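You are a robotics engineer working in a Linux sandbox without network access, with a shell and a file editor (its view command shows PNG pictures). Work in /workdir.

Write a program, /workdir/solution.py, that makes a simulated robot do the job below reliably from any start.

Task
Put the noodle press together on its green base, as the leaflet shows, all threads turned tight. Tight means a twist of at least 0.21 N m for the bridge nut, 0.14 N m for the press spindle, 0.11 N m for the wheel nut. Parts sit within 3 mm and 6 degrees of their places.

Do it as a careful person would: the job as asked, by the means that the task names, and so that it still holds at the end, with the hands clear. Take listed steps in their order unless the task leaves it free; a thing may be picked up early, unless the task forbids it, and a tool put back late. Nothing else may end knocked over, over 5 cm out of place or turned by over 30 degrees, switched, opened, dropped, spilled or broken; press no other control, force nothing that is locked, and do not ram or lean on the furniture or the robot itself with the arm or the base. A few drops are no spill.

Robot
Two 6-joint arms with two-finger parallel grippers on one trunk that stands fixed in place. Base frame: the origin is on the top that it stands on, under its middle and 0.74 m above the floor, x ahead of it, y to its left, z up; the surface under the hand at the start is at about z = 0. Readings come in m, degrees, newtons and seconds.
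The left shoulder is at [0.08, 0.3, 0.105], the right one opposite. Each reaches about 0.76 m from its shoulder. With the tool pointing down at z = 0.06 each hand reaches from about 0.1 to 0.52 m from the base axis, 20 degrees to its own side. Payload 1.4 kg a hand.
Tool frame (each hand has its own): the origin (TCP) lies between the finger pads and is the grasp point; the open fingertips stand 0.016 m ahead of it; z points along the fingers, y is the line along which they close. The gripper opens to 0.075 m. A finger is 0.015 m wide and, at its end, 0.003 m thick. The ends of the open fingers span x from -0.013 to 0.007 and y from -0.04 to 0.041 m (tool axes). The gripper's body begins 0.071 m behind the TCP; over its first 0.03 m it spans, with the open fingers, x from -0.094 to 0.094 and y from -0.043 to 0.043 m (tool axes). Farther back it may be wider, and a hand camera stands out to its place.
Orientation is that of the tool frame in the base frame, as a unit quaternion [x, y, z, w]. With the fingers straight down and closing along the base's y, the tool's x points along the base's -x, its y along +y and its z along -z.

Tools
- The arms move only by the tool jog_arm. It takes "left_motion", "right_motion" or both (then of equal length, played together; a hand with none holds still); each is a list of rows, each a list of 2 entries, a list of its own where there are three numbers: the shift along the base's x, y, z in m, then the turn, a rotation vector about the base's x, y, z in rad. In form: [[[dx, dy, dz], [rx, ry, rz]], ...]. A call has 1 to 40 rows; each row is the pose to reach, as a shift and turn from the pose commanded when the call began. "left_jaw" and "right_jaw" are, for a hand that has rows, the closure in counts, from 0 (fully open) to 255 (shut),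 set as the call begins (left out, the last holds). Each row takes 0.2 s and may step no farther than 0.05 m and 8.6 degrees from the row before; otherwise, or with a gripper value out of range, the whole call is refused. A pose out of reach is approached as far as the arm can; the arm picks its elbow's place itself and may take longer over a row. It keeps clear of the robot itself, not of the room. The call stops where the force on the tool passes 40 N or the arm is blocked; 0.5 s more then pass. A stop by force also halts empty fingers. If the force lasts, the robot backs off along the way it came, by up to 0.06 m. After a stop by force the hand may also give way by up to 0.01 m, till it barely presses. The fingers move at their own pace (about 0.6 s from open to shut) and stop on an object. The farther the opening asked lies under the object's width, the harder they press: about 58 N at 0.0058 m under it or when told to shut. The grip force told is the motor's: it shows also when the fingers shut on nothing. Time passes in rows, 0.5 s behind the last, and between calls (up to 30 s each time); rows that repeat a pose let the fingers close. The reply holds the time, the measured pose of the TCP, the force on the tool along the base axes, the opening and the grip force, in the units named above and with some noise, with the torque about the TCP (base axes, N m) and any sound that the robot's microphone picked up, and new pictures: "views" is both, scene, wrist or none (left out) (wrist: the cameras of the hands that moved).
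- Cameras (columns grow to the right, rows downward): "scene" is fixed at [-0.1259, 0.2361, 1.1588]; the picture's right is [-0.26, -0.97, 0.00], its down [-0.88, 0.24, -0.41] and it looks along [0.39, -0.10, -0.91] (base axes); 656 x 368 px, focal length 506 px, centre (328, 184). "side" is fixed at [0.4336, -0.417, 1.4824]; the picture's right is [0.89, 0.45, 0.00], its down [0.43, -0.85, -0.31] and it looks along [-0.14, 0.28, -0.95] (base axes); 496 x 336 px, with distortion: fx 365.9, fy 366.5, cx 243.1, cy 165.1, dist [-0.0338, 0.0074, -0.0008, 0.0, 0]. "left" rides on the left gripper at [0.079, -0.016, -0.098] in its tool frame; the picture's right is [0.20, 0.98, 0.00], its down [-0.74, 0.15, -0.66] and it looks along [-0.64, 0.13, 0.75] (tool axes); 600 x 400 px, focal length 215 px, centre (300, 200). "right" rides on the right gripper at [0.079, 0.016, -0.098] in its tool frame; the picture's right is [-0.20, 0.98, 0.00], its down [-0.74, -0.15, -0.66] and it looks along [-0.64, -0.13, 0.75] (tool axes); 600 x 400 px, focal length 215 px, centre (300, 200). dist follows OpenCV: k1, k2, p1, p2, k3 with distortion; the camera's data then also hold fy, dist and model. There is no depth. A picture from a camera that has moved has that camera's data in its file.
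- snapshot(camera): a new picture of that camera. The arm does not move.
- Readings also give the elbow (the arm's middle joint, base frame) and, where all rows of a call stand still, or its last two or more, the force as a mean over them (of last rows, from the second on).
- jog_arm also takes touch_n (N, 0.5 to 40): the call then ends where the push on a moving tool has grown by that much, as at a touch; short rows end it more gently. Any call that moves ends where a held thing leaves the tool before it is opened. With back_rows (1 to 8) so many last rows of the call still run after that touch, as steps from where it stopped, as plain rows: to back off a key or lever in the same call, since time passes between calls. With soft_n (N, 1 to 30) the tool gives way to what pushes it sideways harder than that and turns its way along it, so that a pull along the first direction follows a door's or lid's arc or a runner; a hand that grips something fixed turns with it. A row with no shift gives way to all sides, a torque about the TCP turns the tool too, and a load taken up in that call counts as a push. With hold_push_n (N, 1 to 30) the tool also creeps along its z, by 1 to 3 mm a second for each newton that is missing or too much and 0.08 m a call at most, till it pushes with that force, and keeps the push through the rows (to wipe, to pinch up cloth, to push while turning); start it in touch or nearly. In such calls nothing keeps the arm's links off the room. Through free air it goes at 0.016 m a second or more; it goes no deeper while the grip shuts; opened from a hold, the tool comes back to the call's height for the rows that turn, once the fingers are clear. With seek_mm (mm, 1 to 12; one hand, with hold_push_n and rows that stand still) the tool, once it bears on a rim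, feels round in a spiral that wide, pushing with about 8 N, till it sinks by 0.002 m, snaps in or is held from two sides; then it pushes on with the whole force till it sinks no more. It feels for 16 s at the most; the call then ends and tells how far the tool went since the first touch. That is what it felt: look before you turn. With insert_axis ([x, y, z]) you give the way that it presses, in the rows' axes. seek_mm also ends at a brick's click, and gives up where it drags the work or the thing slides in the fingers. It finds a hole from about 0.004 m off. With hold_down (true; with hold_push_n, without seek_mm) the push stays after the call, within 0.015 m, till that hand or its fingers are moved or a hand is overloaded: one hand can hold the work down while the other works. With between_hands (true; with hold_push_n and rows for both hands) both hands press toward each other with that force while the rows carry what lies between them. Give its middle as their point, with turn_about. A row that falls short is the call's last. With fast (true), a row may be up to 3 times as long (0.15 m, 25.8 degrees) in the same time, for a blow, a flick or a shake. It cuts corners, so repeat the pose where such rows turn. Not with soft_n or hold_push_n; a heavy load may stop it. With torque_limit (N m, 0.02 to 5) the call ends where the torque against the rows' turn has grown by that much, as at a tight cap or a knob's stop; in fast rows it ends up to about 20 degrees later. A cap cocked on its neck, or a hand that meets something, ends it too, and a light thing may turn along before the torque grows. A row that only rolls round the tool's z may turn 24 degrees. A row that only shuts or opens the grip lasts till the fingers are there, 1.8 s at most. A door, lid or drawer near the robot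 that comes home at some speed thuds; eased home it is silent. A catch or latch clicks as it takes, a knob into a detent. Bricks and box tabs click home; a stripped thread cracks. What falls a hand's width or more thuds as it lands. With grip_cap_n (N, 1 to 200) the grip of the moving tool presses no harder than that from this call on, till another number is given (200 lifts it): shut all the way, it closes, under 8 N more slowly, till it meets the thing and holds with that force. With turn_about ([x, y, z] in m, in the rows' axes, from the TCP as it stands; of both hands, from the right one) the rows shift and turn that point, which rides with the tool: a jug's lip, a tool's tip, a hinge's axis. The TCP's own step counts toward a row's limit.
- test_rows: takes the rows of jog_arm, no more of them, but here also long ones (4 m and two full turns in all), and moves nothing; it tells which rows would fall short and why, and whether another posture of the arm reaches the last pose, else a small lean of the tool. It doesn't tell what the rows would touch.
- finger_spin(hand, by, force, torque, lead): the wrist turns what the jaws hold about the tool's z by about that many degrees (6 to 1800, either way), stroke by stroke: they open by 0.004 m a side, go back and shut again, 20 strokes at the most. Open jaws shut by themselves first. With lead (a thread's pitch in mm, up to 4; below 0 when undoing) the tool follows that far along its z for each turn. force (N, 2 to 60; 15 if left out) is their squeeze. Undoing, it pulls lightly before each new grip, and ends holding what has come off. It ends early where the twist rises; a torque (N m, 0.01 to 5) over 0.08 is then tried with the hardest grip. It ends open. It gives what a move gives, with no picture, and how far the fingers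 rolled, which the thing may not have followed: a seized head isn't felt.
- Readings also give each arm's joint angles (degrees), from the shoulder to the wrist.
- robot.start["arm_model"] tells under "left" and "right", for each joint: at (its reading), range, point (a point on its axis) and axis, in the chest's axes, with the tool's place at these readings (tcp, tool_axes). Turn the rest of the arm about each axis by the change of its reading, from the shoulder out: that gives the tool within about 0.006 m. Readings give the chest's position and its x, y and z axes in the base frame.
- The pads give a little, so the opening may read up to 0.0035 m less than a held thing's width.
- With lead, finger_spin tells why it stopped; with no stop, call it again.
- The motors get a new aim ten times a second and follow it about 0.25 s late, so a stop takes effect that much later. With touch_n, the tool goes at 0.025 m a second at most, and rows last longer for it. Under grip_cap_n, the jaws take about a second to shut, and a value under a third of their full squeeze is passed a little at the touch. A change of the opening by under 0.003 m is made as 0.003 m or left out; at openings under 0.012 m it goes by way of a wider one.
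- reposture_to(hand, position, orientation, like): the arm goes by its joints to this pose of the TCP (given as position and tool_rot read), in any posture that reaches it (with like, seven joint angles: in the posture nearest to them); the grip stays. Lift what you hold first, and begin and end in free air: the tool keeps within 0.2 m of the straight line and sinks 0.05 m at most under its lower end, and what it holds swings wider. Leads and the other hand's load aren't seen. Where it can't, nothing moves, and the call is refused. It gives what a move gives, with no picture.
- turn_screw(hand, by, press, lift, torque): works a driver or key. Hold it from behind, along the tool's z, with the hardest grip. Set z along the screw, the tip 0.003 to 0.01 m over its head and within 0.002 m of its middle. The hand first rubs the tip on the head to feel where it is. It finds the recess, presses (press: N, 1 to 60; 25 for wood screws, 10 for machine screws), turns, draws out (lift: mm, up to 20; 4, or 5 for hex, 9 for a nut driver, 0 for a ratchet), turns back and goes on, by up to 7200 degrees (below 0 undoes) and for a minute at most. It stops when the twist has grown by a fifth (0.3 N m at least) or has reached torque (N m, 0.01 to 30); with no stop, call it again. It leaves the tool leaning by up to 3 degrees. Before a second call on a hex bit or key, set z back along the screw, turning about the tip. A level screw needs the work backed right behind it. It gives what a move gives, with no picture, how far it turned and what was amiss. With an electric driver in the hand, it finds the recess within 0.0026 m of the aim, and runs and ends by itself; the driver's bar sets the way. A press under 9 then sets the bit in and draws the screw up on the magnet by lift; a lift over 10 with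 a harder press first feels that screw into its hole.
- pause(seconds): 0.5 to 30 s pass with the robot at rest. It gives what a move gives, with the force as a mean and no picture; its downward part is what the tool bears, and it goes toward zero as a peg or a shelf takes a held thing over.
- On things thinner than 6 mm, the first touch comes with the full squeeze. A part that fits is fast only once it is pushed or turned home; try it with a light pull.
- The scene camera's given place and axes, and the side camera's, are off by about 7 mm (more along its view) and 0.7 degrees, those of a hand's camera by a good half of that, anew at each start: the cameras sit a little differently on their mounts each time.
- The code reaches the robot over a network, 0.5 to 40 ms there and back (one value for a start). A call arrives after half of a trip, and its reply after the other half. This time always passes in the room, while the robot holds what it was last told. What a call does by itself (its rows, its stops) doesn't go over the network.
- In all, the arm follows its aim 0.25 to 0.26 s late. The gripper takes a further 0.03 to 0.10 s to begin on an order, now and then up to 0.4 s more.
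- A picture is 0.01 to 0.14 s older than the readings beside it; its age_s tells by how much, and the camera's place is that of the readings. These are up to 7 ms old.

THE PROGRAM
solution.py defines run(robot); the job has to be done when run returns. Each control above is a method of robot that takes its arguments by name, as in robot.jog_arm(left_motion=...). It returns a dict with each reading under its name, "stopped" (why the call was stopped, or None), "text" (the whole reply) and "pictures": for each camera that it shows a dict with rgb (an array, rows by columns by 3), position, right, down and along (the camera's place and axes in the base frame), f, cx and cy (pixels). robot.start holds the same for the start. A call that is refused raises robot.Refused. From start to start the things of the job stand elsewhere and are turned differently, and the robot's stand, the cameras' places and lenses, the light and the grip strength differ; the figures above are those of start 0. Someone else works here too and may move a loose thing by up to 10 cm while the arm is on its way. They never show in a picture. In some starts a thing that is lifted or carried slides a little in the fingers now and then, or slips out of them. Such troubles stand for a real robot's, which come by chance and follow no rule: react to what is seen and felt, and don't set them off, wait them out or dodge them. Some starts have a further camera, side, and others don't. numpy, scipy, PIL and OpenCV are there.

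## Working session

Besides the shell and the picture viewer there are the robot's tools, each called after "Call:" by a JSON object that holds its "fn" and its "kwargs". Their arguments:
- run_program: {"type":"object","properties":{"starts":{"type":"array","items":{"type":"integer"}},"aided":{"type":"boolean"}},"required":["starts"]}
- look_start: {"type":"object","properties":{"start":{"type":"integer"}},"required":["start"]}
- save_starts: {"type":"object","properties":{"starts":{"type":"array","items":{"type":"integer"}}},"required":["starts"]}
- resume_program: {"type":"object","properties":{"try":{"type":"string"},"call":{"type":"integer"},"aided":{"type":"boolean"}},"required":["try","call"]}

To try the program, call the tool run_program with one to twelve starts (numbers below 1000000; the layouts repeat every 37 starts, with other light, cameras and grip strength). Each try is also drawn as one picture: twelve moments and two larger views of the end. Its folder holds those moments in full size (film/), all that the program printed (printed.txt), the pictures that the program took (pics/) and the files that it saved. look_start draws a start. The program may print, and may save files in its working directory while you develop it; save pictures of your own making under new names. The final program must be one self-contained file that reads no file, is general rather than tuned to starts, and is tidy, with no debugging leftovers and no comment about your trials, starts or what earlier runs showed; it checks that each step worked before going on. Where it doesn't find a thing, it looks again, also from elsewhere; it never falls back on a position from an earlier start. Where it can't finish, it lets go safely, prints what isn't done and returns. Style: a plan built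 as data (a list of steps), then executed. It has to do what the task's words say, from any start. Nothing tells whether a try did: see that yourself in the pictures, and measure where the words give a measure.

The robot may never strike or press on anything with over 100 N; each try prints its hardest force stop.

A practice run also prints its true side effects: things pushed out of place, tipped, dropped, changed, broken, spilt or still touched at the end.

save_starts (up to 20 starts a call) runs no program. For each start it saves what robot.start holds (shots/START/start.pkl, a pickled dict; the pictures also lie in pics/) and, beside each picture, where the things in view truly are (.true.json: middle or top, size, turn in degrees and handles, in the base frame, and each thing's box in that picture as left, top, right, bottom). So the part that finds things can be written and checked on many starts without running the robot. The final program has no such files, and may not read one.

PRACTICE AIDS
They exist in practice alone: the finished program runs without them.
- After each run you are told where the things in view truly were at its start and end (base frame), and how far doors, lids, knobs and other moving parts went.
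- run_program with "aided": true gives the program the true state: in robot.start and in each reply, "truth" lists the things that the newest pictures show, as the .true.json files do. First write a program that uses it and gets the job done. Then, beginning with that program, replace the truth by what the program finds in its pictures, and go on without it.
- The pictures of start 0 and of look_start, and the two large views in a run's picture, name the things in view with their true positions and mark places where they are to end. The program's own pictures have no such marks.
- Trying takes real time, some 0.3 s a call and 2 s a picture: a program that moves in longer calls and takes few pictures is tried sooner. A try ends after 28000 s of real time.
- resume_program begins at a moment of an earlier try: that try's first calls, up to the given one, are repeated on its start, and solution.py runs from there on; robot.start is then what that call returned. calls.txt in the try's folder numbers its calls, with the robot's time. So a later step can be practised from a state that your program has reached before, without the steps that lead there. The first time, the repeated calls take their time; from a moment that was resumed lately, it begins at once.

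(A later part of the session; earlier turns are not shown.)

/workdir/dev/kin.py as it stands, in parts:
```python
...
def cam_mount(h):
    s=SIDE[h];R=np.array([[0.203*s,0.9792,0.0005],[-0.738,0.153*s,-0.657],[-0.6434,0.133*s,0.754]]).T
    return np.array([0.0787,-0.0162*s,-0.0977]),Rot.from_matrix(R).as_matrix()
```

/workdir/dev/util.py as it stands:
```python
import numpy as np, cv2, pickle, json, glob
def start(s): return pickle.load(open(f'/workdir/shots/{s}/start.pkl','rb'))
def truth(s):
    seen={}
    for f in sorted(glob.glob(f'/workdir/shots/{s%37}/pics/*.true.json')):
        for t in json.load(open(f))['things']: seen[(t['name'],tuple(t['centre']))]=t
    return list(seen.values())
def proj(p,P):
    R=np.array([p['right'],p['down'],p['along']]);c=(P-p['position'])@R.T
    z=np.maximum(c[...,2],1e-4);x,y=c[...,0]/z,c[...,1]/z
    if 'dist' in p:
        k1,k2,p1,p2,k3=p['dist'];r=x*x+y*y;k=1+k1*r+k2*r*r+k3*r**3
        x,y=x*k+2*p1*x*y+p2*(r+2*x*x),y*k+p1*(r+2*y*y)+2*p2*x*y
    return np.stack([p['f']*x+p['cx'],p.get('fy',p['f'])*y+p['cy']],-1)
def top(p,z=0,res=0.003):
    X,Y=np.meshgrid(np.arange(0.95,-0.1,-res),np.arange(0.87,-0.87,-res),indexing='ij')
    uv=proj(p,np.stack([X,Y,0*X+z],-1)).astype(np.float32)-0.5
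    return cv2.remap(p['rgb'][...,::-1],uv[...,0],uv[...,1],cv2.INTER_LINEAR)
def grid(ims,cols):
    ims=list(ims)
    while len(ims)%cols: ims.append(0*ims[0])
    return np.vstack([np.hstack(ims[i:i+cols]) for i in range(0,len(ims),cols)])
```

Call:
{"fn": "run_program", "kwargs": {"starts": [0,1,2,3,4,5,6,7,8,9,10,11], "aided": true}}

```text
start 0: the program ran to its end; ended at 29 s after 10 calls; force stops 0; side effects: none; picture: runs/006_start0/film.png
truly, at the start (base frame, m): drip pan middle [0.304, 0.275, 0.009], turned 25.0 degrees; noodle sieve middle [0.206, 0.447, 0.013], turned -155.0 degrees; barrel yoke middle [0.443, 0.292, 0.008], turned -87.0 degrees; noodle die middle [0.074, -0.165, 0.007], turned -35.0 degrees; dough barrel middle [0.33, -0.222, 0.03], turned 107.0 degrees; wooden plunger middle [0.403, -0.358, 0.04], turned -112.0 degrees; thrust pad middle [0.479, 0.019, 0.009], turned -75.0 degrees; press bridge middle [0.562, 0.441, 0.012], turned 86.0 degrees; short pillar middle [0.238, 0.049, 0.028], turned 26.0 degrees; tall pillar middle [0.404, -0.146, 0.05], turned -67.0 degrees; short pillar middle [0.192, 0.15, 0.028], turned -34.0 degrees; tall pillar middle [0.488, -0.184, 0.05], turned -98.0 degrees; hand wheel middle [0.453, 0.463, 0.006], turned -85.0 degrees; bridge nut middle [0.562, -0.225, 0.01], turned 114.0 degrees; bridge nut middle [0.302, -0.34, 0.01], turned -99.0 degrees; press spindle middle [0.614, -0.33, 0.013], turned -3.0 degrees
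truly, at the end (base frame, m): drip pan middle [0.304, 0.275, 0.009], turned 25.0 degrees; noodle sieve middle [0.206, 0.447, 0.013], turned -155.0 degrees; barrel yoke middle [0.443, 0.292, 0.008], turned -87.0 degrees; noodle die middle [0.074, -0.165, 0.007], turned -35.0 degrees; dough barrel middle [0.33, -0.222, 0.03], turned 107.0 degrees; wooden plunger middle [0.403, -0.358, 0.04], turned -112.0 degrees; thrust pad middle [0.479, 0.019, 0.009], turned -75.0 degrees; press bridge middle [0.562, 0.441, 0.012], turned 86.0 degrees; short pillar middle [0.238, 0.049, 0.028], turned 26.0 degrees; tall pillar middle [0.404, -0.146, 0.05], turned -67.0 degrees; short pillar middle [0.192, 0.15, 0.028], turned -34.0 degrees; tall pillar middle [0.488, -0.184, 0.05], turned -98.0 degrees; hand wheel middle [0.453, 0.463, 0.006], turned -85.0 degrees; bridge nut middle [0.562, -0.225, 0.01], turned 114.0 degrees; bridge nut middle [0.302, -0.34, 0.01], turned -99.0 degrees; press spindle middle [0.614, -0.33, 0.013], turned -3.0 degrees
7 snap None ['taken']
7269 31

start 1: the program crashed; ended at 2 s after 2 calls; force stops 0; side effects: none; picture: runs/006_start1/film.png
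truly, at the start (base frame, m): drip pan middle [0.155, 0.016, 0.009], turned 103.0 degrees; noodle sieve middle [0.332, 0.026, 0.013], turned 1.0 degrees; barrel yoke middle [0.311, 0.166, 0.008], turned 176.0 degrees; noodle die middle [0.218, -0.339, 0.007], turned -172.0 degrees; dough barrel middle [0.179, -0.153, 0.03], turned 72.0 degrees; wooden plunger middle [0.398, -0.624, 0.04], turned 86.0 degrees; thrust pad middle [0.474, -0.571, 0.009], turned 92.0 degrees; press bridge middle [0.554, 0.165, 0.012], turned 2.0 degrees; short pillar middle [0.516, -0.277, 0.028], turned -69.0 degrees; tall pillar middle [0.465, -0.223, 0.05], turned -72.0 degrees; short pillar middle [0.511, -0.123, 0.028], turned -124.0 degrees; tall pillar middle [0.351, -0.307, 0.05], turned -75.0 degrees; hand wheel middle [0.336, 0.37, 0.006], turned 153.0 degrees; bridge nut middle [0.352, -0.516, 0.01], turned 26.0 degrees; bridge nut middle [0.222, -0.403, 0.01], turned -14.0 degrees; press spindle middle [0.367, -0.379, 0.013], turned 111.0 degrees
truly, at the end (base frame, m): drip pan middle [0.155, 0.016, 0.009], turned 103.0 degrees; noodle sieve middle [0.332, 0.026, 0.013], turned 1.0 degrees; barrel yoke middle [0.311, 0.166, 0.008], turned 176.0 degrees; noodle die middle [0.218, -0.339, 0.007], turned -172.0 degrees; dough barrel middle [0.179, -0.153, 0.03], turned 72.0 degrees; wooden plunger middle [0.398, -0.624, 0.04], turned 86.0 degrees; thrust pad middle [0.474, -0.571, 0.009], turned 92.0 degrees; press bridge middle [0.554, 0.165, 0.012], turned 2.0 degrees; short pillar middle [0.516, -0.277, 0.028], turned -69.0 degrees; tall pillar middle [0.465, -0.223, 0.05], turned -72.0 degrees; short pillar middle [0.511, -0.123, 0.028], turned -124.0 degrees;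 tall pillar middle [0.351, -0.307, 0.05], turned -75.0 degrees; hand wheel middle [0.336, 0.37, 0.006], turned 153.0 degrees; bridge nut middle [0.352, -0.516, 0.01], turned 26.0 degrees; bridge nut middle [0.222, -0.403, 0.01], turned -14.0 degrees; press spindle middle [0.367, -0.379, 0.013], turned 111.0 degrees
Traceback (most recent call last):
  File "solution.py", line 5, in run
    x=X(robot);x.rise()
               ~~~~~~^^
  File "/workdir/dev/ex.py", line 64, in rise
    s.rows(h,ps)
    ~~~~~~^^^^^^
  File "/workdir/dev/ex.py", line 22, in rows
    o=s.r.jog_arm(**{h+'_motion':rows},**kk);s.cmd[h]=ch[-1];s.rec('jog '+h,o)
Refused: row 4 steps farther than a row can; nothing moved

start 2: the program ran to its end; ended at 29 s after 10 calls; force stops 0; side effects: none; picture: runs/006_start2/film.png
truly, at the start (base frame, m): drip pan middle [0.142, 0.469, 0.009], turned -127.0 degrees; noodle sieve middle [0.545, 0.664, 0.013], turned 168.0 degrees; barrel yoke middle [0.395, 0.49, 0.008], turned -61.0 degrees; noodle die middle [0.11, 0.167, 0.007], turned 7.0 degrees; dough barrel middle [0.098, 0.005, 0.03], turned 176.0 degrees; wooden plunger middle [0.464, -0.179, 0.04], turned -6.0 degrees; thrust pad middle [0.426, 0.004, 0.009], turned -48.0 degrees; press bridge middle [0.577, 0.487, 0.012], turned -61.0 degrees; short pillar middle [0.255, 0.373, 0.028], turned -107.0 degrees; tall pillar middle [0.375, 0.075, 0.05], turned -127.0 degrees; short pillar middle [0.192, 0.201, 0.028], turned -6.0 degrees; tall pillar middle [0.379, -0.006, 0.05], turned -91.0 degrees; hand wheel middle [0.339, 0.701, 0.006], turned 0.0 degrees; bridge nut middle [0.473, 0.219, 0.01], turned 73.0 degrees; bridge nut middle [0.428, -0.306, 0.01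], turned 56.0 degrees; press spindle middle [0.478, 0.121, 0.013], turned 72.0 degrees
truly, at the end (base frame, m): drip pan middle [0.142, 0.469, 0.009], turned -127.0 degrees; noodle sieve middle [0.545, 0.664, 0.013], turned 168.0 degrees; barrel yoke middle [0.395, 0.49, 0.008], turned -61.0 degrees; noodle die middle [0.11, 0.167, 0.007], turned 7.0 degrees; dough barrel middle [0.098, 0.005, 0.03], turned 176.0 degrees; wooden plunger middle [0.464, -0.179, 0.04], turned -6.0 degrees; thrust pad middle [0.426, 0.004, 0.009], turned -48.0 degrees; press bridge middle [0.577, 0.487, 0.012], turned -61.0 degrees; short pillar middle [0.255, 0.373, 0.028], turned -107.0 degrees; tall pillar middle [0.375, 0.075, 0.05], turned -127.0 degrees; short pillar middle [0.192, 0.201, 0.028], turned -6.0 degrees; tall pillar middle [0.379, -0.006, 0.05], turned -91.0 degrees; hand wheel middle [0.339, 0.701, 0.006], turned 0.0 degrees; bridge nut middle [0.473, 0.219, 0.01], turned 73.0 degrees; bridge nut middle [0.428, -0.306, 0.01], turned 56.0 degrees; press spindle middle [0.478, 0.121, 0.013], turned 72.0 degrees
7 snap None ['taken']
7307 26

start 3: the program ran to its end; ended at 29 s after 10 calls; force stops 0; side effects: none; picture: runs/006_start3/film.png
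truly, at the start (base frame, m): drip pan middle [0.164, 0.414, 0.009], turned 7.0 degrees; noodle sieve middle [0.2, 0.666, 0.013], turned 20.0 degrees; barrel yoke middle [0.364, 0.481, 0.008], turned -87.0 degrees; noodle die middle [0.138, 0.154, 0.007], turned 158.0 degrees; dough barrel middle [0.098, -0.064, 0.03], turned -70.0 degrees; wooden plunger middle [0.614, -0.148, 0.04], turned 41.0 degrees; thrust pad middle [0.274, -0.128, 0.009], turned 84.0 degrees; press bridge middle [0.498, 0.526, 0.012], turned 97.0 degrees; short pillar middle [0.236, -0.065, 0.028], turned -7.0 degrees; tall pillar middle [0.34, 0.072, 0.05], turned -87.0 degrees; short pillar middle [0.109, -0.166, 0.028], turned 101.0 degrees; tall pillar middle [0.483, 0.089, 0.05], turned -93.0 degrees; hand wheel middle [0.459, 0.738, 0.006], turned -140.0 degrees; bridge nut middle [0.225, 0.133, 0.01], turned 115.0 degrees; bridge nut middle [0.338, -0.146, 0.01], turned -64.0 degrees; press spindle middle [0.391, 0.067, 0.013], turned 76.0 degrees
truly, at the end (base frame, m): drip pan middle [0.164, 0.414, 0.009], turned 7.0 degrees; noodle sieve middle [0.2, 0.666, 0.013], turned 20.0 degrees; barrel yoke middle [0.364, 0.481, 0.008], turned -87.0 degrees; noodle die middle [0.138, 0.154, 0.007], turned 158.0 degrees; dough barrel middle [0.098, -0.064, 0.03], turned -70.0 degrees; wooden plunger middle [0.614, -0.148, 0.04], turned 41.0 degrees; thrust pad middle [0.274, -0.128, 0.009], turned 84.0 degrees; press bridge middle [0.498, 0.526, 0.012], turned 97.0 degrees; short pillar middle [0.236, -0.065, 0.028], turned -7.0 degrees; tall pillar middle [0.34, 0.072, 0.05], turned -87.0 degrees; short pillar middle [0.109, -0.166, 0.028], turned 101.0 degrees; tall pillar middle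 [0.483, 0.089, 0.05], turned -93.0 degrees; hand wheel middle [0.459, 0.738, 0.006], turned -140.0 degrees; bridge nut middle [0.225, 0.133, 0.01], turned 115.0 degrees; bridge nut middle [0.338, -0.146, 0.01], turned -64.0 degrees; press spindle middle [0.391, 0.067, 0.013], turned 76.0 degrees
7 snap None ['taken']
7248 32

start 4: the program ran to its end; ended at 30 s after 10 calls; force stops 0; side effects: none; picture: runs/006_start4/film.png
truly, at the start (base frame, m): drip pan middle [0.179, -0.045, 0.009], turned -95.0 degrees; noodle sieve middle [0.154, 0.465, 0.013], turned -11.0 degrees; barrel yoke middle [0.395, 0.247, 0.008], turned -17.0 degrees; noodle die middle [0.201, 0.091, 0.007], turned -37.0 degrees; dough barrel middle [0.326, -0.196, 0.03], turned 130.0 degrees; wooden plunger middle [0.249, -0.386, 0.04], turned 163.0 degrees; thrust pad middle [0.236, -0.202, 0.009], turned 137.0 degrees; press bridge middle [0.253, 0.35, 0.012], turned 173.0 degrees; short pillar middle [0.503, -0.171, 0.028], turned 101.0 degrees; tall pillar middle [0.403, -0.092, 0.05], turned -94.0 degrees; short pillar middle [0.413, -0.465, 0.028], turned -79.0 degrees; tall pillar middle [0.49, -0.101, 0.05], turned -122.0 degrees; hand wheel middle [0.48, 0.408, 0.006], turned 100.0 degrees; bridge nut middle [0.304, -0.111, 0.01], turned 82.0 degrees; bridge nut middle [0.54, -0.402, 0.01], turned -176.0 degrees; press spindle middle [0.153, -0.173, 0.013], turned 173.0 degrees
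truly, at the end (base frame, m): drip pan middle [0.179, -0.045, 0.009], turned -95.0 degrees; noodle sieve middle [0.154, 0.465, 0.013], turned -11.0 degrees; barrel yoke middle [0.395, 0.247, 0.008], turned -17.0 degrees; noodle die middle [0.201, 0.091, 0.007], turned -37.0 degrees; dough barrel middle [0.326, -0.196, 0.03], turned 130.0 degrees; wooden plunger middle [0.249, -0.386, 0.04], turned 163.0 degrees; thrust pad middle [0.236, -0.202, 0.009], turned 137.0 degrees; press bridge middle [0.253, 0.35, 0.012], turned 173.0 degrees; short pillar middle [0.503, -0.171, 0.028], turned 101.0 degrees; tall pillar middle [0.403, -0.092, 0.05], turned -94.0 degrees; short pillar middle [0.413, -0.465, 0.028], turned -79.0 degrees; tall pillar middle [0.49, -0.101, 0.05], turned -122.0 degrees; hand wheel middle [0.48, 0.408, 0.006], turned 100.0 degrees; bridge nut middle [0.304, -0.111, 0.01], turned 82.0 degrees; bridge nut middle [0.54, -0.402, 0.01], turned -176.0 degrees; press spindle middle [0.153, -0.173, 0.013], turned 173.0 degrees
7 snap None ['taken']
7247 30

start 5: the program ran to its end; ended at 30 s after 10 calls; force stops 0; side effects: none; picture: runs/006_start5/film.png
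truly, at the start (base frame, m): drip pan middle [0.182, 0.074, 0.009], turned 171.0 degrees; noodle sieve middle [0.216, 0.27, 0.013], turned 26.0 degrees; barrel yoke middle [0.383, 0.203, 0.008], turned -109.0 degrees; noodle die middle [0.358, -0.222, 0.007], turned 88.0 degrees; dough barrel middle [0.151, -0.554, 0.03], turned -56.0 degrees; wooden plunger middle [0.247, -0.438, 0.04], turned -41.0 degrees; thrust pad middle [0.449, -0.551, 0.009], turned 163.0 degrees; press bridge middle [0.522, 0.256, 0.012], turned -114.0 degrees; short pillar middle [0.275, -0.53, 0.028], turned 81.0 degrees; tall pillar middle [0.506, -0.193, 0.05], turned -102.0 degrees; short pillar middle [0.214, -0.277, 0.028], turned -107.0 degrees; tall pillar middle [0.353, -0.34, 0.05], turned -104.0 degrees; hand wheel middle [0.391, 0.467, 0.006], turned 1.0 degrees; bridge nut middle [0.539, -0.465, 0.01], turned 21.0 degrees; bridge nut middle [0.496, -0.271, 0.01], turned -26.0 degrees; press spindle middle [0.17, -0.061, 0.013], turned -163.0 degrees
truly, at the end (base frame, m): drip pan middle [0.182, 0.074, 0.009], turned 171.0 degrees; noodle sieve middle [0.216, 0.27, 0.013], turned 26.0 degrees; barrel yoke middle [0.383, 0.203, 0.008], turned -109.0 degrees; noodle die middle [0.358, -0.222, 0.007], turned 88.0 degrees; dough barrel middle [0.151, -0.554, 0.03], turned -56.0 degrees; wooden plunger middle [0.247, -0.438, 0.04], turned -41.0 degrees; thrust pad middle [0.449, -0.551, 0.009], turned 163.0 degrees; press bridge middle [0.522, 0.256, 0.012], turned -114.0 degrees; short pillar middle [0.275, -0.53, 0.028], turned 81.0 degrees; tall pillar middle [0.506, -0.193, 0.05], turned -102.0 degrees; short pillar middle [0.214, -0.277, 0.028], turned -107.0 degrees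; tall pillar middle [0.353, -0.34, 0.05], turned -104.0 degrees; hand wheel middle [0.391, 0.467, 0.006], turned 1.0 degrees; bridge nut middle [0.539, -0.465, 0.01], turned 21.0 degrees; bridge nut middle [0.496, -0.271, 0.01], turned -26.0 degrees; press spindle middle [0.17, -0.061, 0.013], turned -163.0 degrees
7 snap None ['taken']
7278 35

start 6: the program ran to its end; ended at 29 s after 10 calls; force stops 0; side effects: none; picture: runs/006_start6/film.png
truly, at the start (base frame, m): drip pan middle [0.124, 0.109, 0.009], turned -103.0 degrees; noodle sieve middle [0.287, 0.17, 0.013], turned 137.0 degrees; barrel yoke middle [0.463, 0.268, 0.008], turned 96.0 degrees; noodle die middle [0.238, -0.053, 0.007], turned 14.0 degrees; dough barrel middle [0.258, -0.368, 0.03], turned 145.0 degrees; wooden plunger middle [0.219, -0.214, 0.04], turned 0.0 degrees; thrust pad middle [0.294, -0.525, 0.009], turned -170.0 degrees; press bridge middle [0.613, 0.295, 0.012], turned -129.0 degrees; short pillar middle [0.53, -0.02, 0.028], turned -154.0 degrees; tall pillar middle [0.468, -0.218, 0.05], turned -84.0 degrees; short pillar middle [0.172, -0.111, 0.028], turned 82.0 degrees; tall pillar middle [0.405, -0.303, 0.05], turned -126.0 degrees; hand wheel middle [0.292, 0.506, 0.006], turned 169.0 degrees; bridge nut middle [0.344, -0.462, 0.01], turned -144.0 degrees; bridge nut middle [0.35, -0.266, 0.01], turned 103.0 degrees; press spindle middle [0.467, -0.508, 0.013], turned -170.0 degrees
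truly, at the end (base frame, m): drip pan middle [0.124, 0.109, 0.009], turned -103.0 degrees; noodle sieve middle [0.287, 0.17, 0.013], turned 137.0 degrees; barrel yoke middle [0.463, 0.268, 0.008], turned 96.0 degrees; noodle die middle [0.238, -0.053, 0.007], turned 14.0 degrees; dough barrel middle [0.258, -0.368, 0.03], turned 145.0 degrees; wooden plunger middle [0.219, -0.214, 0.04], turned 0.0 degrees; thrust pad middle [0.294, -0.525, 0.009], turned -170.0 degrees; press bridge middle [0.613, 0.295, 0.012], turned -129.0 degrees; short pillar middle [0.53, -0.02, 0.028], turned -154.0 degrees; tall pillar middle [0.468, -0.218, 0.05], turned -84.0 degrees; short pillar middle [0.172, -0.111, 0.028], turned 82.0 degrees; tall pillar middle [0.405, -0.303, 0.05], turned -126.0 degrees; hand wheel middle [0.292, 0.506, 0.006], turned 169.0 degrees; bridge nut middle [0.344, -0.462, 0.01], turned -144.0 degrees; bridge nut middle [0.35, -0.266, 0.01], turned 103.0 degrees; press spindle middle [0.467, -0.508, 0.013], turned -170.0 degrees
7 snap None ['taken']
7302 29

start 7: the program ran to its end; ended at 29 s after 10 calls; force stops 0; side effects: none; picture: runs/006_start7/film.png
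truly, at the start (base frame, m): drip pan middle [0.22, 0.437, 0.009], turned 101.0 degrees; noodle sieve middle [0.152, 0.594, 0.013], turned 126.0 degrees; barrel yoke middle [0.441, 0.496, 0.008], turned -91.0 degrees; noodle die middle [0.076, 0.137, 0.007], turned 163.0 degrees; dough barrel middle [0.206, 0.307, 0.03], turned -74.0 degrees; wooden plunger middle [0.205, 0.158, 0.04], turned 16.0 degrees; thrust pad middle [0.627, -0.18, 0.009], turned 1.0 degrees; press bridge middle [0.542, 0.467, 0.012], turned 87.0 degrees; short pillar middle [0.315, 0.103, 0.028], turned -79.0 degrees; tall pillar middle [0.479, 0.052, 0.05], turned -103.0 degrees; short pillar middle [0.543, 0.144, 0.028], turned 36.0 degrees; tall pillar middle [0.343, 0.023, 0.05], turned -125.0 degrees; hand wheel middle [0.354, 0.685, 0.006], turned -117.0 degrees; bridge nut middle [0.354, -0.066, 0.01], turned 177.0 degrees; bridge nut middle [0.285, 0.002, 0.01], turned 140.0 degrees; press spindle middle [0.265, -0.118, 0.013], turned -112.0 degrees
truly, at the end (base frame, m): drip pan middle [0.22, 0.437, 0.009], turned 101.0 degrees; noodle sieve middle [0.152, 0.594, 0.013], turned 126.0 degrees; barrel yoke middle [0.441, 0.496, 0.008], turned -91.0 degrees; noodle die middle [0.076, 0.137, 0.007], turned 163.0 degrees; dough barrel middle [0.206, 0.307, 0.03], turned -74.0 degrees; wooden plunger middle [0.205, 0.158, 0.04], turned 16.0 degrees; thrust pad middle [0.627, -0.18, 0.009], turned 1.0 degrees; press bridge middle [0.542, 0.467, 0.012], turned 87.0 degrees; short pillar middle [0.315, 0.103, 0.028], turned -79.0 degrees; tall pillar middle [0.479, 0.052, 0.05], turned -103.0 degrees; short pillar middle [0.543, 0.144, 0.028], turned 36.0 degrees; tall pillar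 middle [0.343, 0.023, 0.05], turned -125.0 degrees; hand wheel middle [0.354, 0.685, 0.006], turned -117.0 degrees; bridge nut middle [0.354, -0.066, 0.01], turned 177.0 degrees; bridge nut middle [0.285, 0.002, 0.01], turned 140.0 degrees; press spindle middle [0.265, -0.118, 0.013], turned -112.0 degrees
7 snap None ['taken']
7248 31

start 8: the program ran to its end; ended at 29 s after 10 calls; force stops 0; side effects: none; picture: runs/006_start8/film.png
truly, at the start (base frame, m): drip pan middle [0.206, 0.36, 0.009], turned 120.0 degrees; noodle sieve middle [0.186, 0.521, 0.013], turned -39.0 degrees; barrel yoke middle [0.354, 0.405, 0.008], turned -98.0 degrees; noodle die middle [0.364, -0.058, 0.007], turned -83.0 degrees; dough barrel middle [0.321, -0.382, 0.03], turned -176.0 degrees; wooden plunger middle [0.277, -0.055, 0.04], turned 100.0 degrees; thrust pad middle [0.55, -0.041, 0.009], turned -14.0 degrees; press bridge middle [0.513, 0.302, 0.012], turned -90.0 degrees; short pillar middle [0.259, -0.238, 0.028], turned 8.0 degrees; tall pillar middle [0.471, 0.045, 0.05], turned -93.0 degrees; short pillar middle [0.437, -0.325, 0.028], turned -119.0 degrees; tall pillar middle [0.505, -0.014, 0.05], turned -81.0 degrees; hand wheel middle [0.354, 0.579, 0.006], turned 169.0 degrees; bridge nut middle [0.516, 0.064, 0.01], turned 105.0 degrees; bridge nut middle [0.623, -0.123, 0.01], turned 163.0 degrees; press spindle middle [0.429, -0.237, 0.013], turned 4.0 degrees
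truly, at the end (base frame, m): drip pan middle [0.206, 0.36, 0.009], turned 120.0 degrees; noodle sieve middle [0.186, 0.521, 0.013], turned -39.0 degrees; barrel yoke middle [0.354, 0.405, 0.008], turned -98.0 degrees; noodle die middle [0.364, -0.058, 0.007], turned -83.0 degrees; dough barrel middle [0.321, -0.382, 0.03], turned -176.0 degrees; wooden plunger middle [0.277, -0.055, 0.04], turned 100.0 degrees; thrust pad middle [0.55, -0.041, 0.009], turned -14.0 degrees; press bridge middle [0.513, 0.302, 0.012], turned -90.0 degrees; short pillar middle [0.259, -0.238, 0.028], turned 8.0 degrees; tall pillar middle [0.471, 0.045, 0.05], turned -93.0 degrees; short pillar middle [0.437, -0.325, 0.028], turned -119.0 degrees; tall pillar middle [0.505, -0.014, 0.05], turned -81.0 degrees; hand wheel middle [0.354, 0.579, 0.006], turned 169.0 degrees; bridge nut middle [0.516, 0.064, 0.01], turned 105.0 degrees; bridge nut middle [0.623, -0.123, 0.01], turned 163.0 degrees; press spindle middle [0.429, -0.237, 0.013], turned 4.0 degrees
7 snap None ['taken']
7248 32

start 9: the program ran to its end; ended at 29 s after 10 calls; force stops 0; side effects: none; picture: runs/006_start9/film.png
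truly, at the start (base frame, m): drip pan middle [0.205, 0.116, 0.009], turned 153.0 degrees; noodle sieve middle [0.222, 0.314, 0.013], turned -69.0 degrees; barrel yoke middle [0.374, 0.292, 0.008], turned 94.0 degrees; noodle die middle [0.607, -0.348, 0.007], turned -127.0 degrees; dough barrel middle [0.238, -0.413, 0.03], turned 127.0 degrees; wooden plunger middle [0.345, -0.157, 0.04], turned 156.0 degrees; thrust pad middle [0.194, -0.184, 0.009], turned 30.0 degrees; press bridge middle [0.498, 0.379, 0.012], turned -97.0 degrees; short pillar middle [0.484, 0.016, 0.028], turned 180.0 degrees; tall pillar middle [0.466, -0.182, 0.05], turned -88.0 degrees; short pillar middle [0.167, -0.046, 0.028], turned -61.0 degrees; tall pillar middle [0.516, -0.207, 0.05], turned -84.0 degrees; hand wheel middle [0.337, 0.51, 0.006], turned -111.0 degrees; bridge nut middle [0.577, -0.177, 0.01], turned 55.0 degrees; bridge nut middle [0.242, -0.2, 0.01], turned 152.0 degrees; press spindle middle [0.318, -0.254, 0.013], turned 151.0 degrees
truly, at the end (base frame, m): drip pan middle [0.205, 0.116, 0.009], turned 153.0 degrees; noodle sieve middle [0.222, 0.314, 0.013], turned -69.0 degrees; barrel yoke middle [0.374, 0.292, 0.008], turned 94.0 degrees; noodle die middle [0.607, -0.348, 0.007], turned -127.0 degrees; dough barrel middle [0.238, -0.413, 0.03], turned 127.0 degrees; wooden plunger middle [0.345, -0.157, 0.04], turned 156.0 degrees; thrust pad middle [0.194, -0.184, 0.009], turned 30.0 degrees; press bridge middle [0.498, 0.379, 0.012], turned -97.0 degrees; short pillar middle [0.484, 0.016, 0.028], turned 180.0 degrees; tall pillar middle [0.466, -0.182, 0.05], turned -88.0 degrees; short pillar middle [0.167, -0.046, 0.028], turned -61.0 degrees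; tall pillar middle [0.516, -0.207, 0.05], turned -84.0 degrees; hand wheel middle [0.337, 0.51, 0.006], turned -111.0 degrees; bridge nut middle [0.577, -0.177, 0.01], turned 55.0 degrees; bridge nut middle [0.242, -0.2, 0.01], turned 152.0 degrees; press spindle middle [0.318, -0.254, 0.013], turned 151.0 degrees
7 snap None ['taken']
7275 36

start 10: the program ran to its end; ended at 29 s after 10 calls; force stops 0; side effects: none; picture: runs/006_start10/film.png
truly, at the start (base frame, m): drip pan middle [0.199, 0.136, 0.009], turned 21.0 degrees; noodle sieve middle [0.227, 0.311, 0.013], turned 2.0 degrees; barrel yoke middle [0.379, 0.204, 0.008], turned 63.0 degrees; noodle die middle [0.081, -0.157, 0.007], turned -167.0 degrees; dough barrel middle [0.557, -0.403, 0.03], turned 117.0 degrees; wooden plunger middle [0.494, -0.164, 0.04], turned 88.0 degrees; thrust pad middle [0.375, -0.473, 0.009], turned 9.0 degrees; press bridge middle [0.542, 0.339, 0.012], turned 58.0 degrees; short pillar middle [0.23, -0.54, 0.028], turned -17.0 degrees; tall pillar middle [0.433, -0.246, 0.05], turned -79.0 degrees; short pillar middle [0.513, 0.037, 0.028], turned -19.0 degrees; tall pillar middle [0.332, -0.205, 0.05], turned -97.0 degrees; hand wheel middle [0.157, 0.436, 0.006], turned -169.0 degrees; bridge nut middle [0.367, -0.364, 0.01], turned -52.0 degrees; bridge nut middle [0.342, -0.426, 0.01], turned -100.0 degrees; press spindle middle [0.521, -0.084, 0.013], turned -159.0 degrees
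truly, at the end (base frame, m): drip pan middle [0.199, 0.136, 0.009], turned 21.0 degrees; noodle sieve middle [0.227, 0.311, 0.013], turned 2.0 degrees; barrel yoke middle [0.379, 0.204, 0.008], turned 63.0 degrees; noodle die middle [0.081, -0.157, 0.007], turned -167.0 degrees; dough barrel middle [0.557, -0.403, 0.03], turned 117.0 degrees; wooden plunger middle [0.494, -0.164, 0.04], turned 88.0 degrees; thrust pad middle [0.375, -0.473, 0.009], turned 9.0 degrees; press bridge middle [0.542, 0.339, 0.012], turned 58.0 degrees; short pillar middle [0.23, -0.54, 0.028], turned -17.0 degrees; tall pillar middle [0.433, -0.246, 0.05], turned -79.0 degrees; short pillar middle [0.513, 0.037, 0.028], turned -19.0 degrees; tall pillar middle [0.332, -0.205, 0.05], turned -97.0 degrees; hand wheel middle [0.157, 0.436, 0.006], turned -169.0 degrees; bridge nut middle [0.367, -0.364, 0.01], turned -52.0 degrees; bridge nut middle [0.342, -0.426, 0.01], turned -100.0 degrees; press spindle middle [0.521, -0.084, 0.013], turned -159.0 degrees
7 snap None ['taken']
7302 28

start 11: the program ran to its end; ended at 29 s after 10 calls; force stops 0; side effects: none; picture: runs/006_start11/film.png
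truly, at the start (base frame, m): drip pan middle [0.259, 0.225, 0.009], turned 31.0 degrees; noodle sieve middle [0.196, 0.056, 0.013], turned 67.0 degrees; barrel yoke middle [0.455, 0.24, 0.008], turned -105.0 degrees; noodle die middle [0.182, -0.225, 0.007], turned 133.0 degrees; dough barrel middle [0.187, -0.121, 0.03], turned 131.0 degrees; wooden plunger middle [0.178, -0.401, 0.04], turned 158.0 degrees; thrust pad middle [0.448, -0.146, 0.009], turned -163.0 degrees; press bridge middle [0.194, 0.498, 0.012], turned 159.0 degrees; short pillar middle [0.495, 0.003, 0.028], turned -146.0 degrees; tall pillar middle [0.517, -0.111, 0.05], turned -97.0 degrees; short pillar middle [0.239, -0.402, 0.028], turned -121.0 degrees; tall pillar middle [0.4, -0.234, 0.05], turned -98.0 degrees; hand wheel middle [0.369, 0.496, 0.006], turned 36.0 degrees; bridge nut middle [0.353, -0.186, 0.01], turned 68.0 degrees; bridge nut middle [0.296, -0.36, 0.01], turned 123.0 degrees; press spindle middle [0.606, -0.218, 0.013], turned 133.0 degrees
truly, at the end (base frame, m): drip pan middle [0.259, 0.225, 0.009], turned 31.0 degrees; noodle sieve middle [0.196, 0.056, 0.013], turned 67.0 degrees; barrel yoke middle [0.455, 0.24, 0.008], turned -105.0 degrees; noodle die middle [0.182, -0.225, 0.007], turned 133.0 degrees; dough barrel middle [0.187, -0.121, 0.03], turned 131.0 degrees; wooden plunger middle [0.178, -0.401, 0.04], turned 158.0 degrees; thrust pad middle [0.448, -0.146, 0.009], turned -163.0 degrees; press bridge middle [0.194, 0.498, 0.012], turned 159.0 degrees; short pillar middle [0.495, 0.003, 0.028], turned -146.0 degrees; tall pillar middle [0.517, -0.111, 0.05], turned -97.0 degrees; short pillar middle [0.239, -0.402, 0.028], turned -121.0 degrees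; tall pillar middle [0.4, -0.234, 0.05], turned -98.0 degrees; hand wheel middle [0.369, 0.496, 0.006], turned 36.0 degrees; bridge nut middle [0.353, -0.186, 0.01], turned 68.0 degrees; bridge nut middle [0.296, -0.36, 0.01], turned 123.0 degrees; press spindle middle [0.606, -0.218, 0.013], turned 133.0 degrees
7 snap None ['taken']
7274 36
```

```bash
cd /workdir/dev; cat > ov0.py <<'E'
import sys
from util import *
s=int(sys.argv[2]);L=pickle.load(open(f'../runs/{sys.argv[1]}_start{s}/log.pkl','rb'));T=truth(s)
o=[]
for h in ('left','right'):
  for n,c,r in L[1:]:
    if h in r['pictures']:
        p=r['pictures'][h];i=p['rgb'][...,::-1].copy()
        for t in T:
            u=proj(p,np.array(t['centre']))
            if abs(u).max()<1000: cv2.circle(i,tuple(u.astype(int).tolist()),3,(255,0,255),-1)
        o.append(i[::-1,::-1])
cv2.imwrite('../v/a.jpg',grid(o,3))
E
python3 ov0.py 006 8
```

```text
(no output)
```

View /workdir/v/a.jpg

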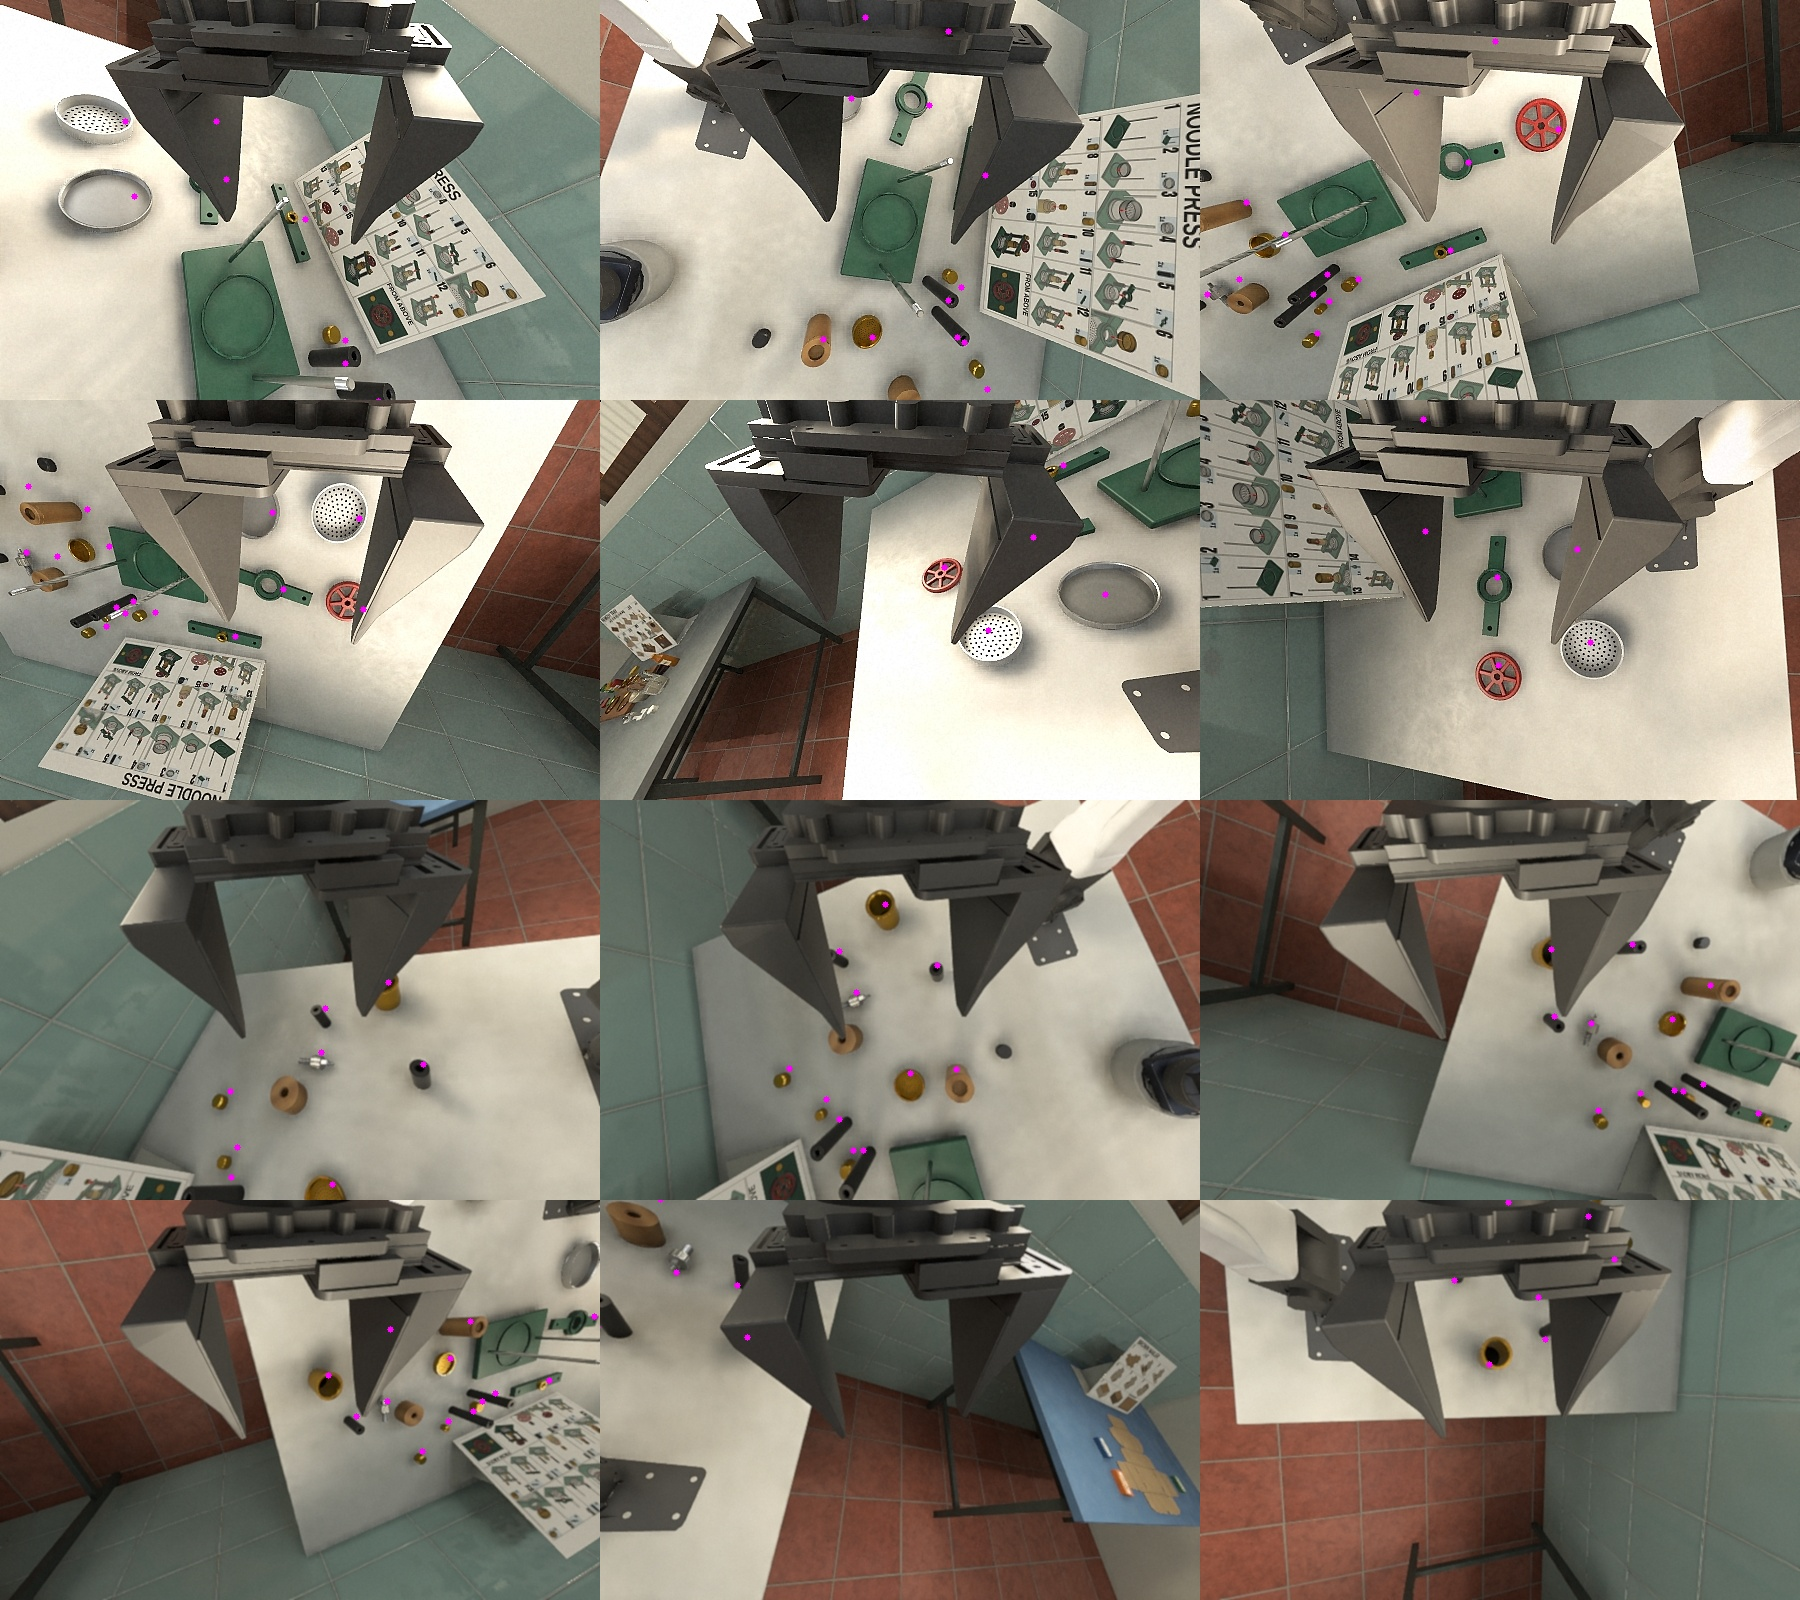

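```bash
cd /workdir/dev; python3 -c "
from util import *
P='../runs/005_start0/pics/'
o=[]
for f in ['011_left','043_left']:
    i=cv2.imread(P+f+'.png')[::-1,::-1][0:250,120:520];i=(255*(i/255.)**0.6).astype(np.uint8)
    i=cv2.resize(i,None,fx=3.5,fy=3.5,interpolation=cv2.INTER_CUBIC)
    for x in range(120,520,20): cv2.line(i,(int((x-120)*3.5),0),(int((x-120)*3.5),8),(0,255,255));cv2.putText(i,str(x),(int((x-120)*3.5),20),0,0.4,(0,255,255))
    o.append(i)
cv2.imwrite('../v/a.jpg',np.vstack(o))
"
```

```text
(no output)
```

View /workdir/v/a.jpg

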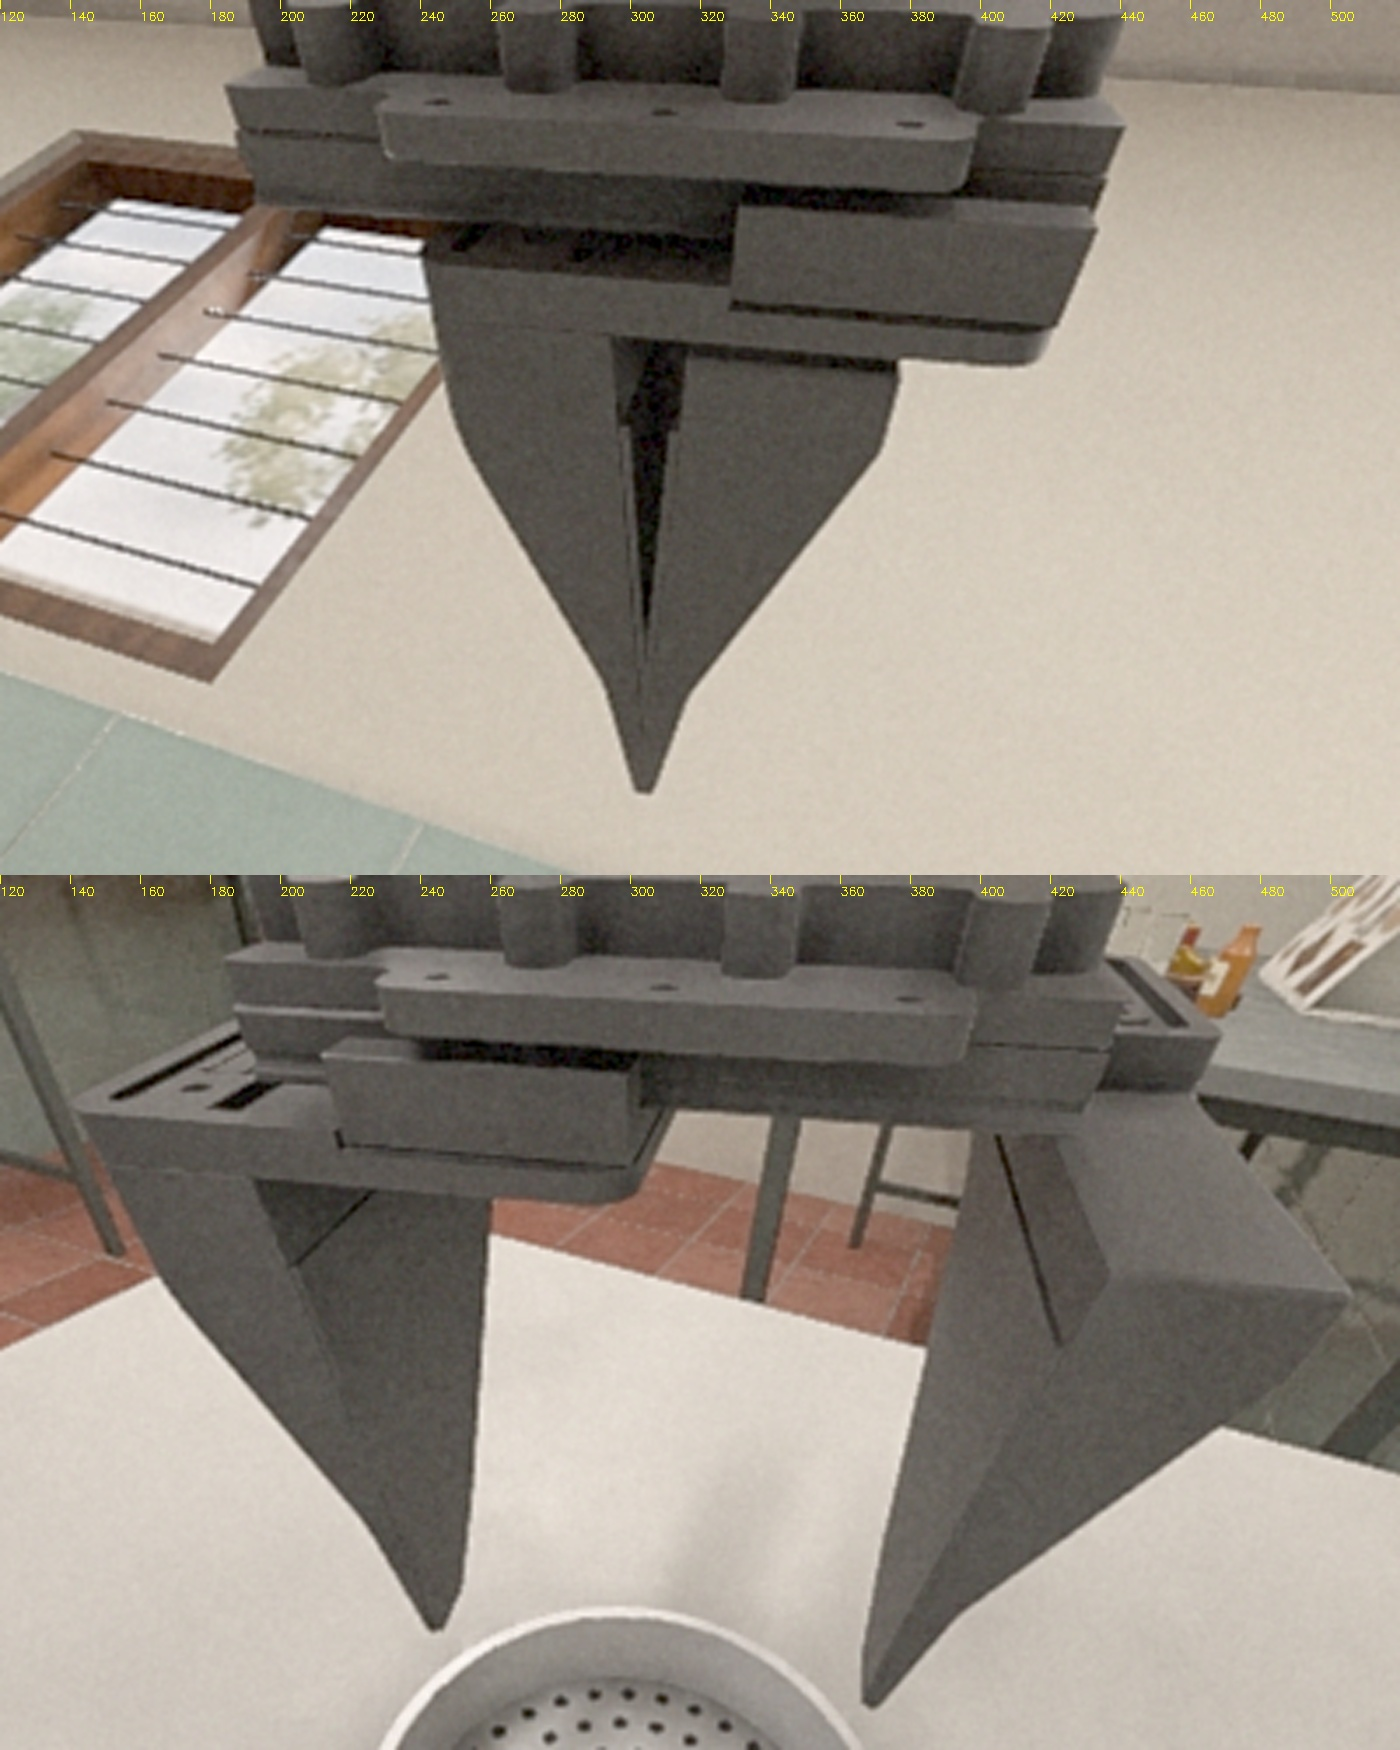

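```bash
cd /workdir/dev; cat > fing0.py <<'E'
from util import *
from kin import *
np.set_printoptions(precision=1,suppress=True,linewidth=200)
cp,cR=cam_mount('left')
def ray(X,Y):
    u,v=600-(120+X/3.5),400-Y/3.5;return cR@np.array([(u-300)/214.9,(v-200)/214.9,1])
P={'A1':((424,258),(76,232)),'A2':((465,450),(180,435)),'A3':((605,688),(362,643)),'A4':((636,793),(430,753)),'A5':((644,795),(442,755)),'A8':((1035,364),(625,328)),
'B1':((899,372),(1352,420)),'B2':((880,455),(1295,493)),'B3':((690,692),(962,737)),'B4':((652,793),(874,833)),'B5':((644,795),(863,827))}
for k,(c,o) in P.items():
    s=1 if k[0]=='A' else -1
    t,res,*_=np.linalg.lstsq(np.c_[ray(*o),-ray(*c)],np.array([0,s*0.0375,0]),rcond=None)
    print(k,(cp+t[1]*ray(*c))*1000,np.sqrt(res)*1000)
for k,o,y in [('A6',(461,710),0.0375),('A7',(492,325),0.0375),('B6',(865,775),-0.0375),('B7',(972,255),-0.0375),('A9',(238,150),0.062),('B8',(1196,217),-0.062),('A10',(672,235),-0.0015),('Bp',(1220,160),-0.062),('Bq',(1125,85),-0.062)]:
    r=ray(*o);print(k,(cp+r*(y-cp[1])/r[1])*1000)
a,b=ray(227,84),ray(1123,128)
for t in (0.06,0.065,0.07,0.075,0.08):
    p=cp+t*a;print(p*1000,(cp+b*(p[0]-cp[0])/b[0])*1000)
o=[]
for s in range(12):
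    d=start(s);o.append(d['pictures']['left']['rgb'][::-1,::-1,::-1][:260,80:540]);
cv2.imwrite('../v/a.jpg',grid(o,4))
E
python3 fing0.py
```

```text
A1 [  5.8  18.8 -71.5] [0.1]
A2 [  4.2  19.  -50.4] [2.1]
A3 [  9.    1.9 -17.7] [1.1]
A4 [ 7.5 -2.5  9.7] [0.8]
A5 [ 5.9 -3.7 12.2] [0.9]
A8 [  5.8 -38.1 -66.7] [0.1]
B1 [  7.6 -26.5 -65.7] [0.5]
B2 [  7.4 -26.9 -57.3] [0.6]
B3 [  7.  -10.1 -17.5] [0.4]
B4 [ 6.3 -5.1 10.7] [0.3]
B5 [ 5.7 -3.6 12.6] [1.]
A6 [-11.3  37.5  19. ]
A7 [-55.8  37.5 -38.8]
B6 [  7.  -37.5  -5. ]
B7 [-34.  -37.5 -62.6]
A9 [-32.8  62.  -69.4]
B8 [-36.4 -62.  -67.6]
A10 [-15.7  -1.5 -68.2]
Bp [-37.5 -62.  -73.1]
Bq [-85. -62. -72.]
[ 10.3  30.8 -84.7] [ 10.3 -36.2 -84.7]
[  4.6  34.7 -83.7] [  4.6 -37.9 -83.6]
[ -1.   38.6 -82.6] [ -1.  -39.6 -82.6]
[ -6.7  42.5 -81.5] [ -6.7 -41.3 -81.5]
[-12.4  46.4 -80.4] [-12.4 -42.9 -80.4]
```

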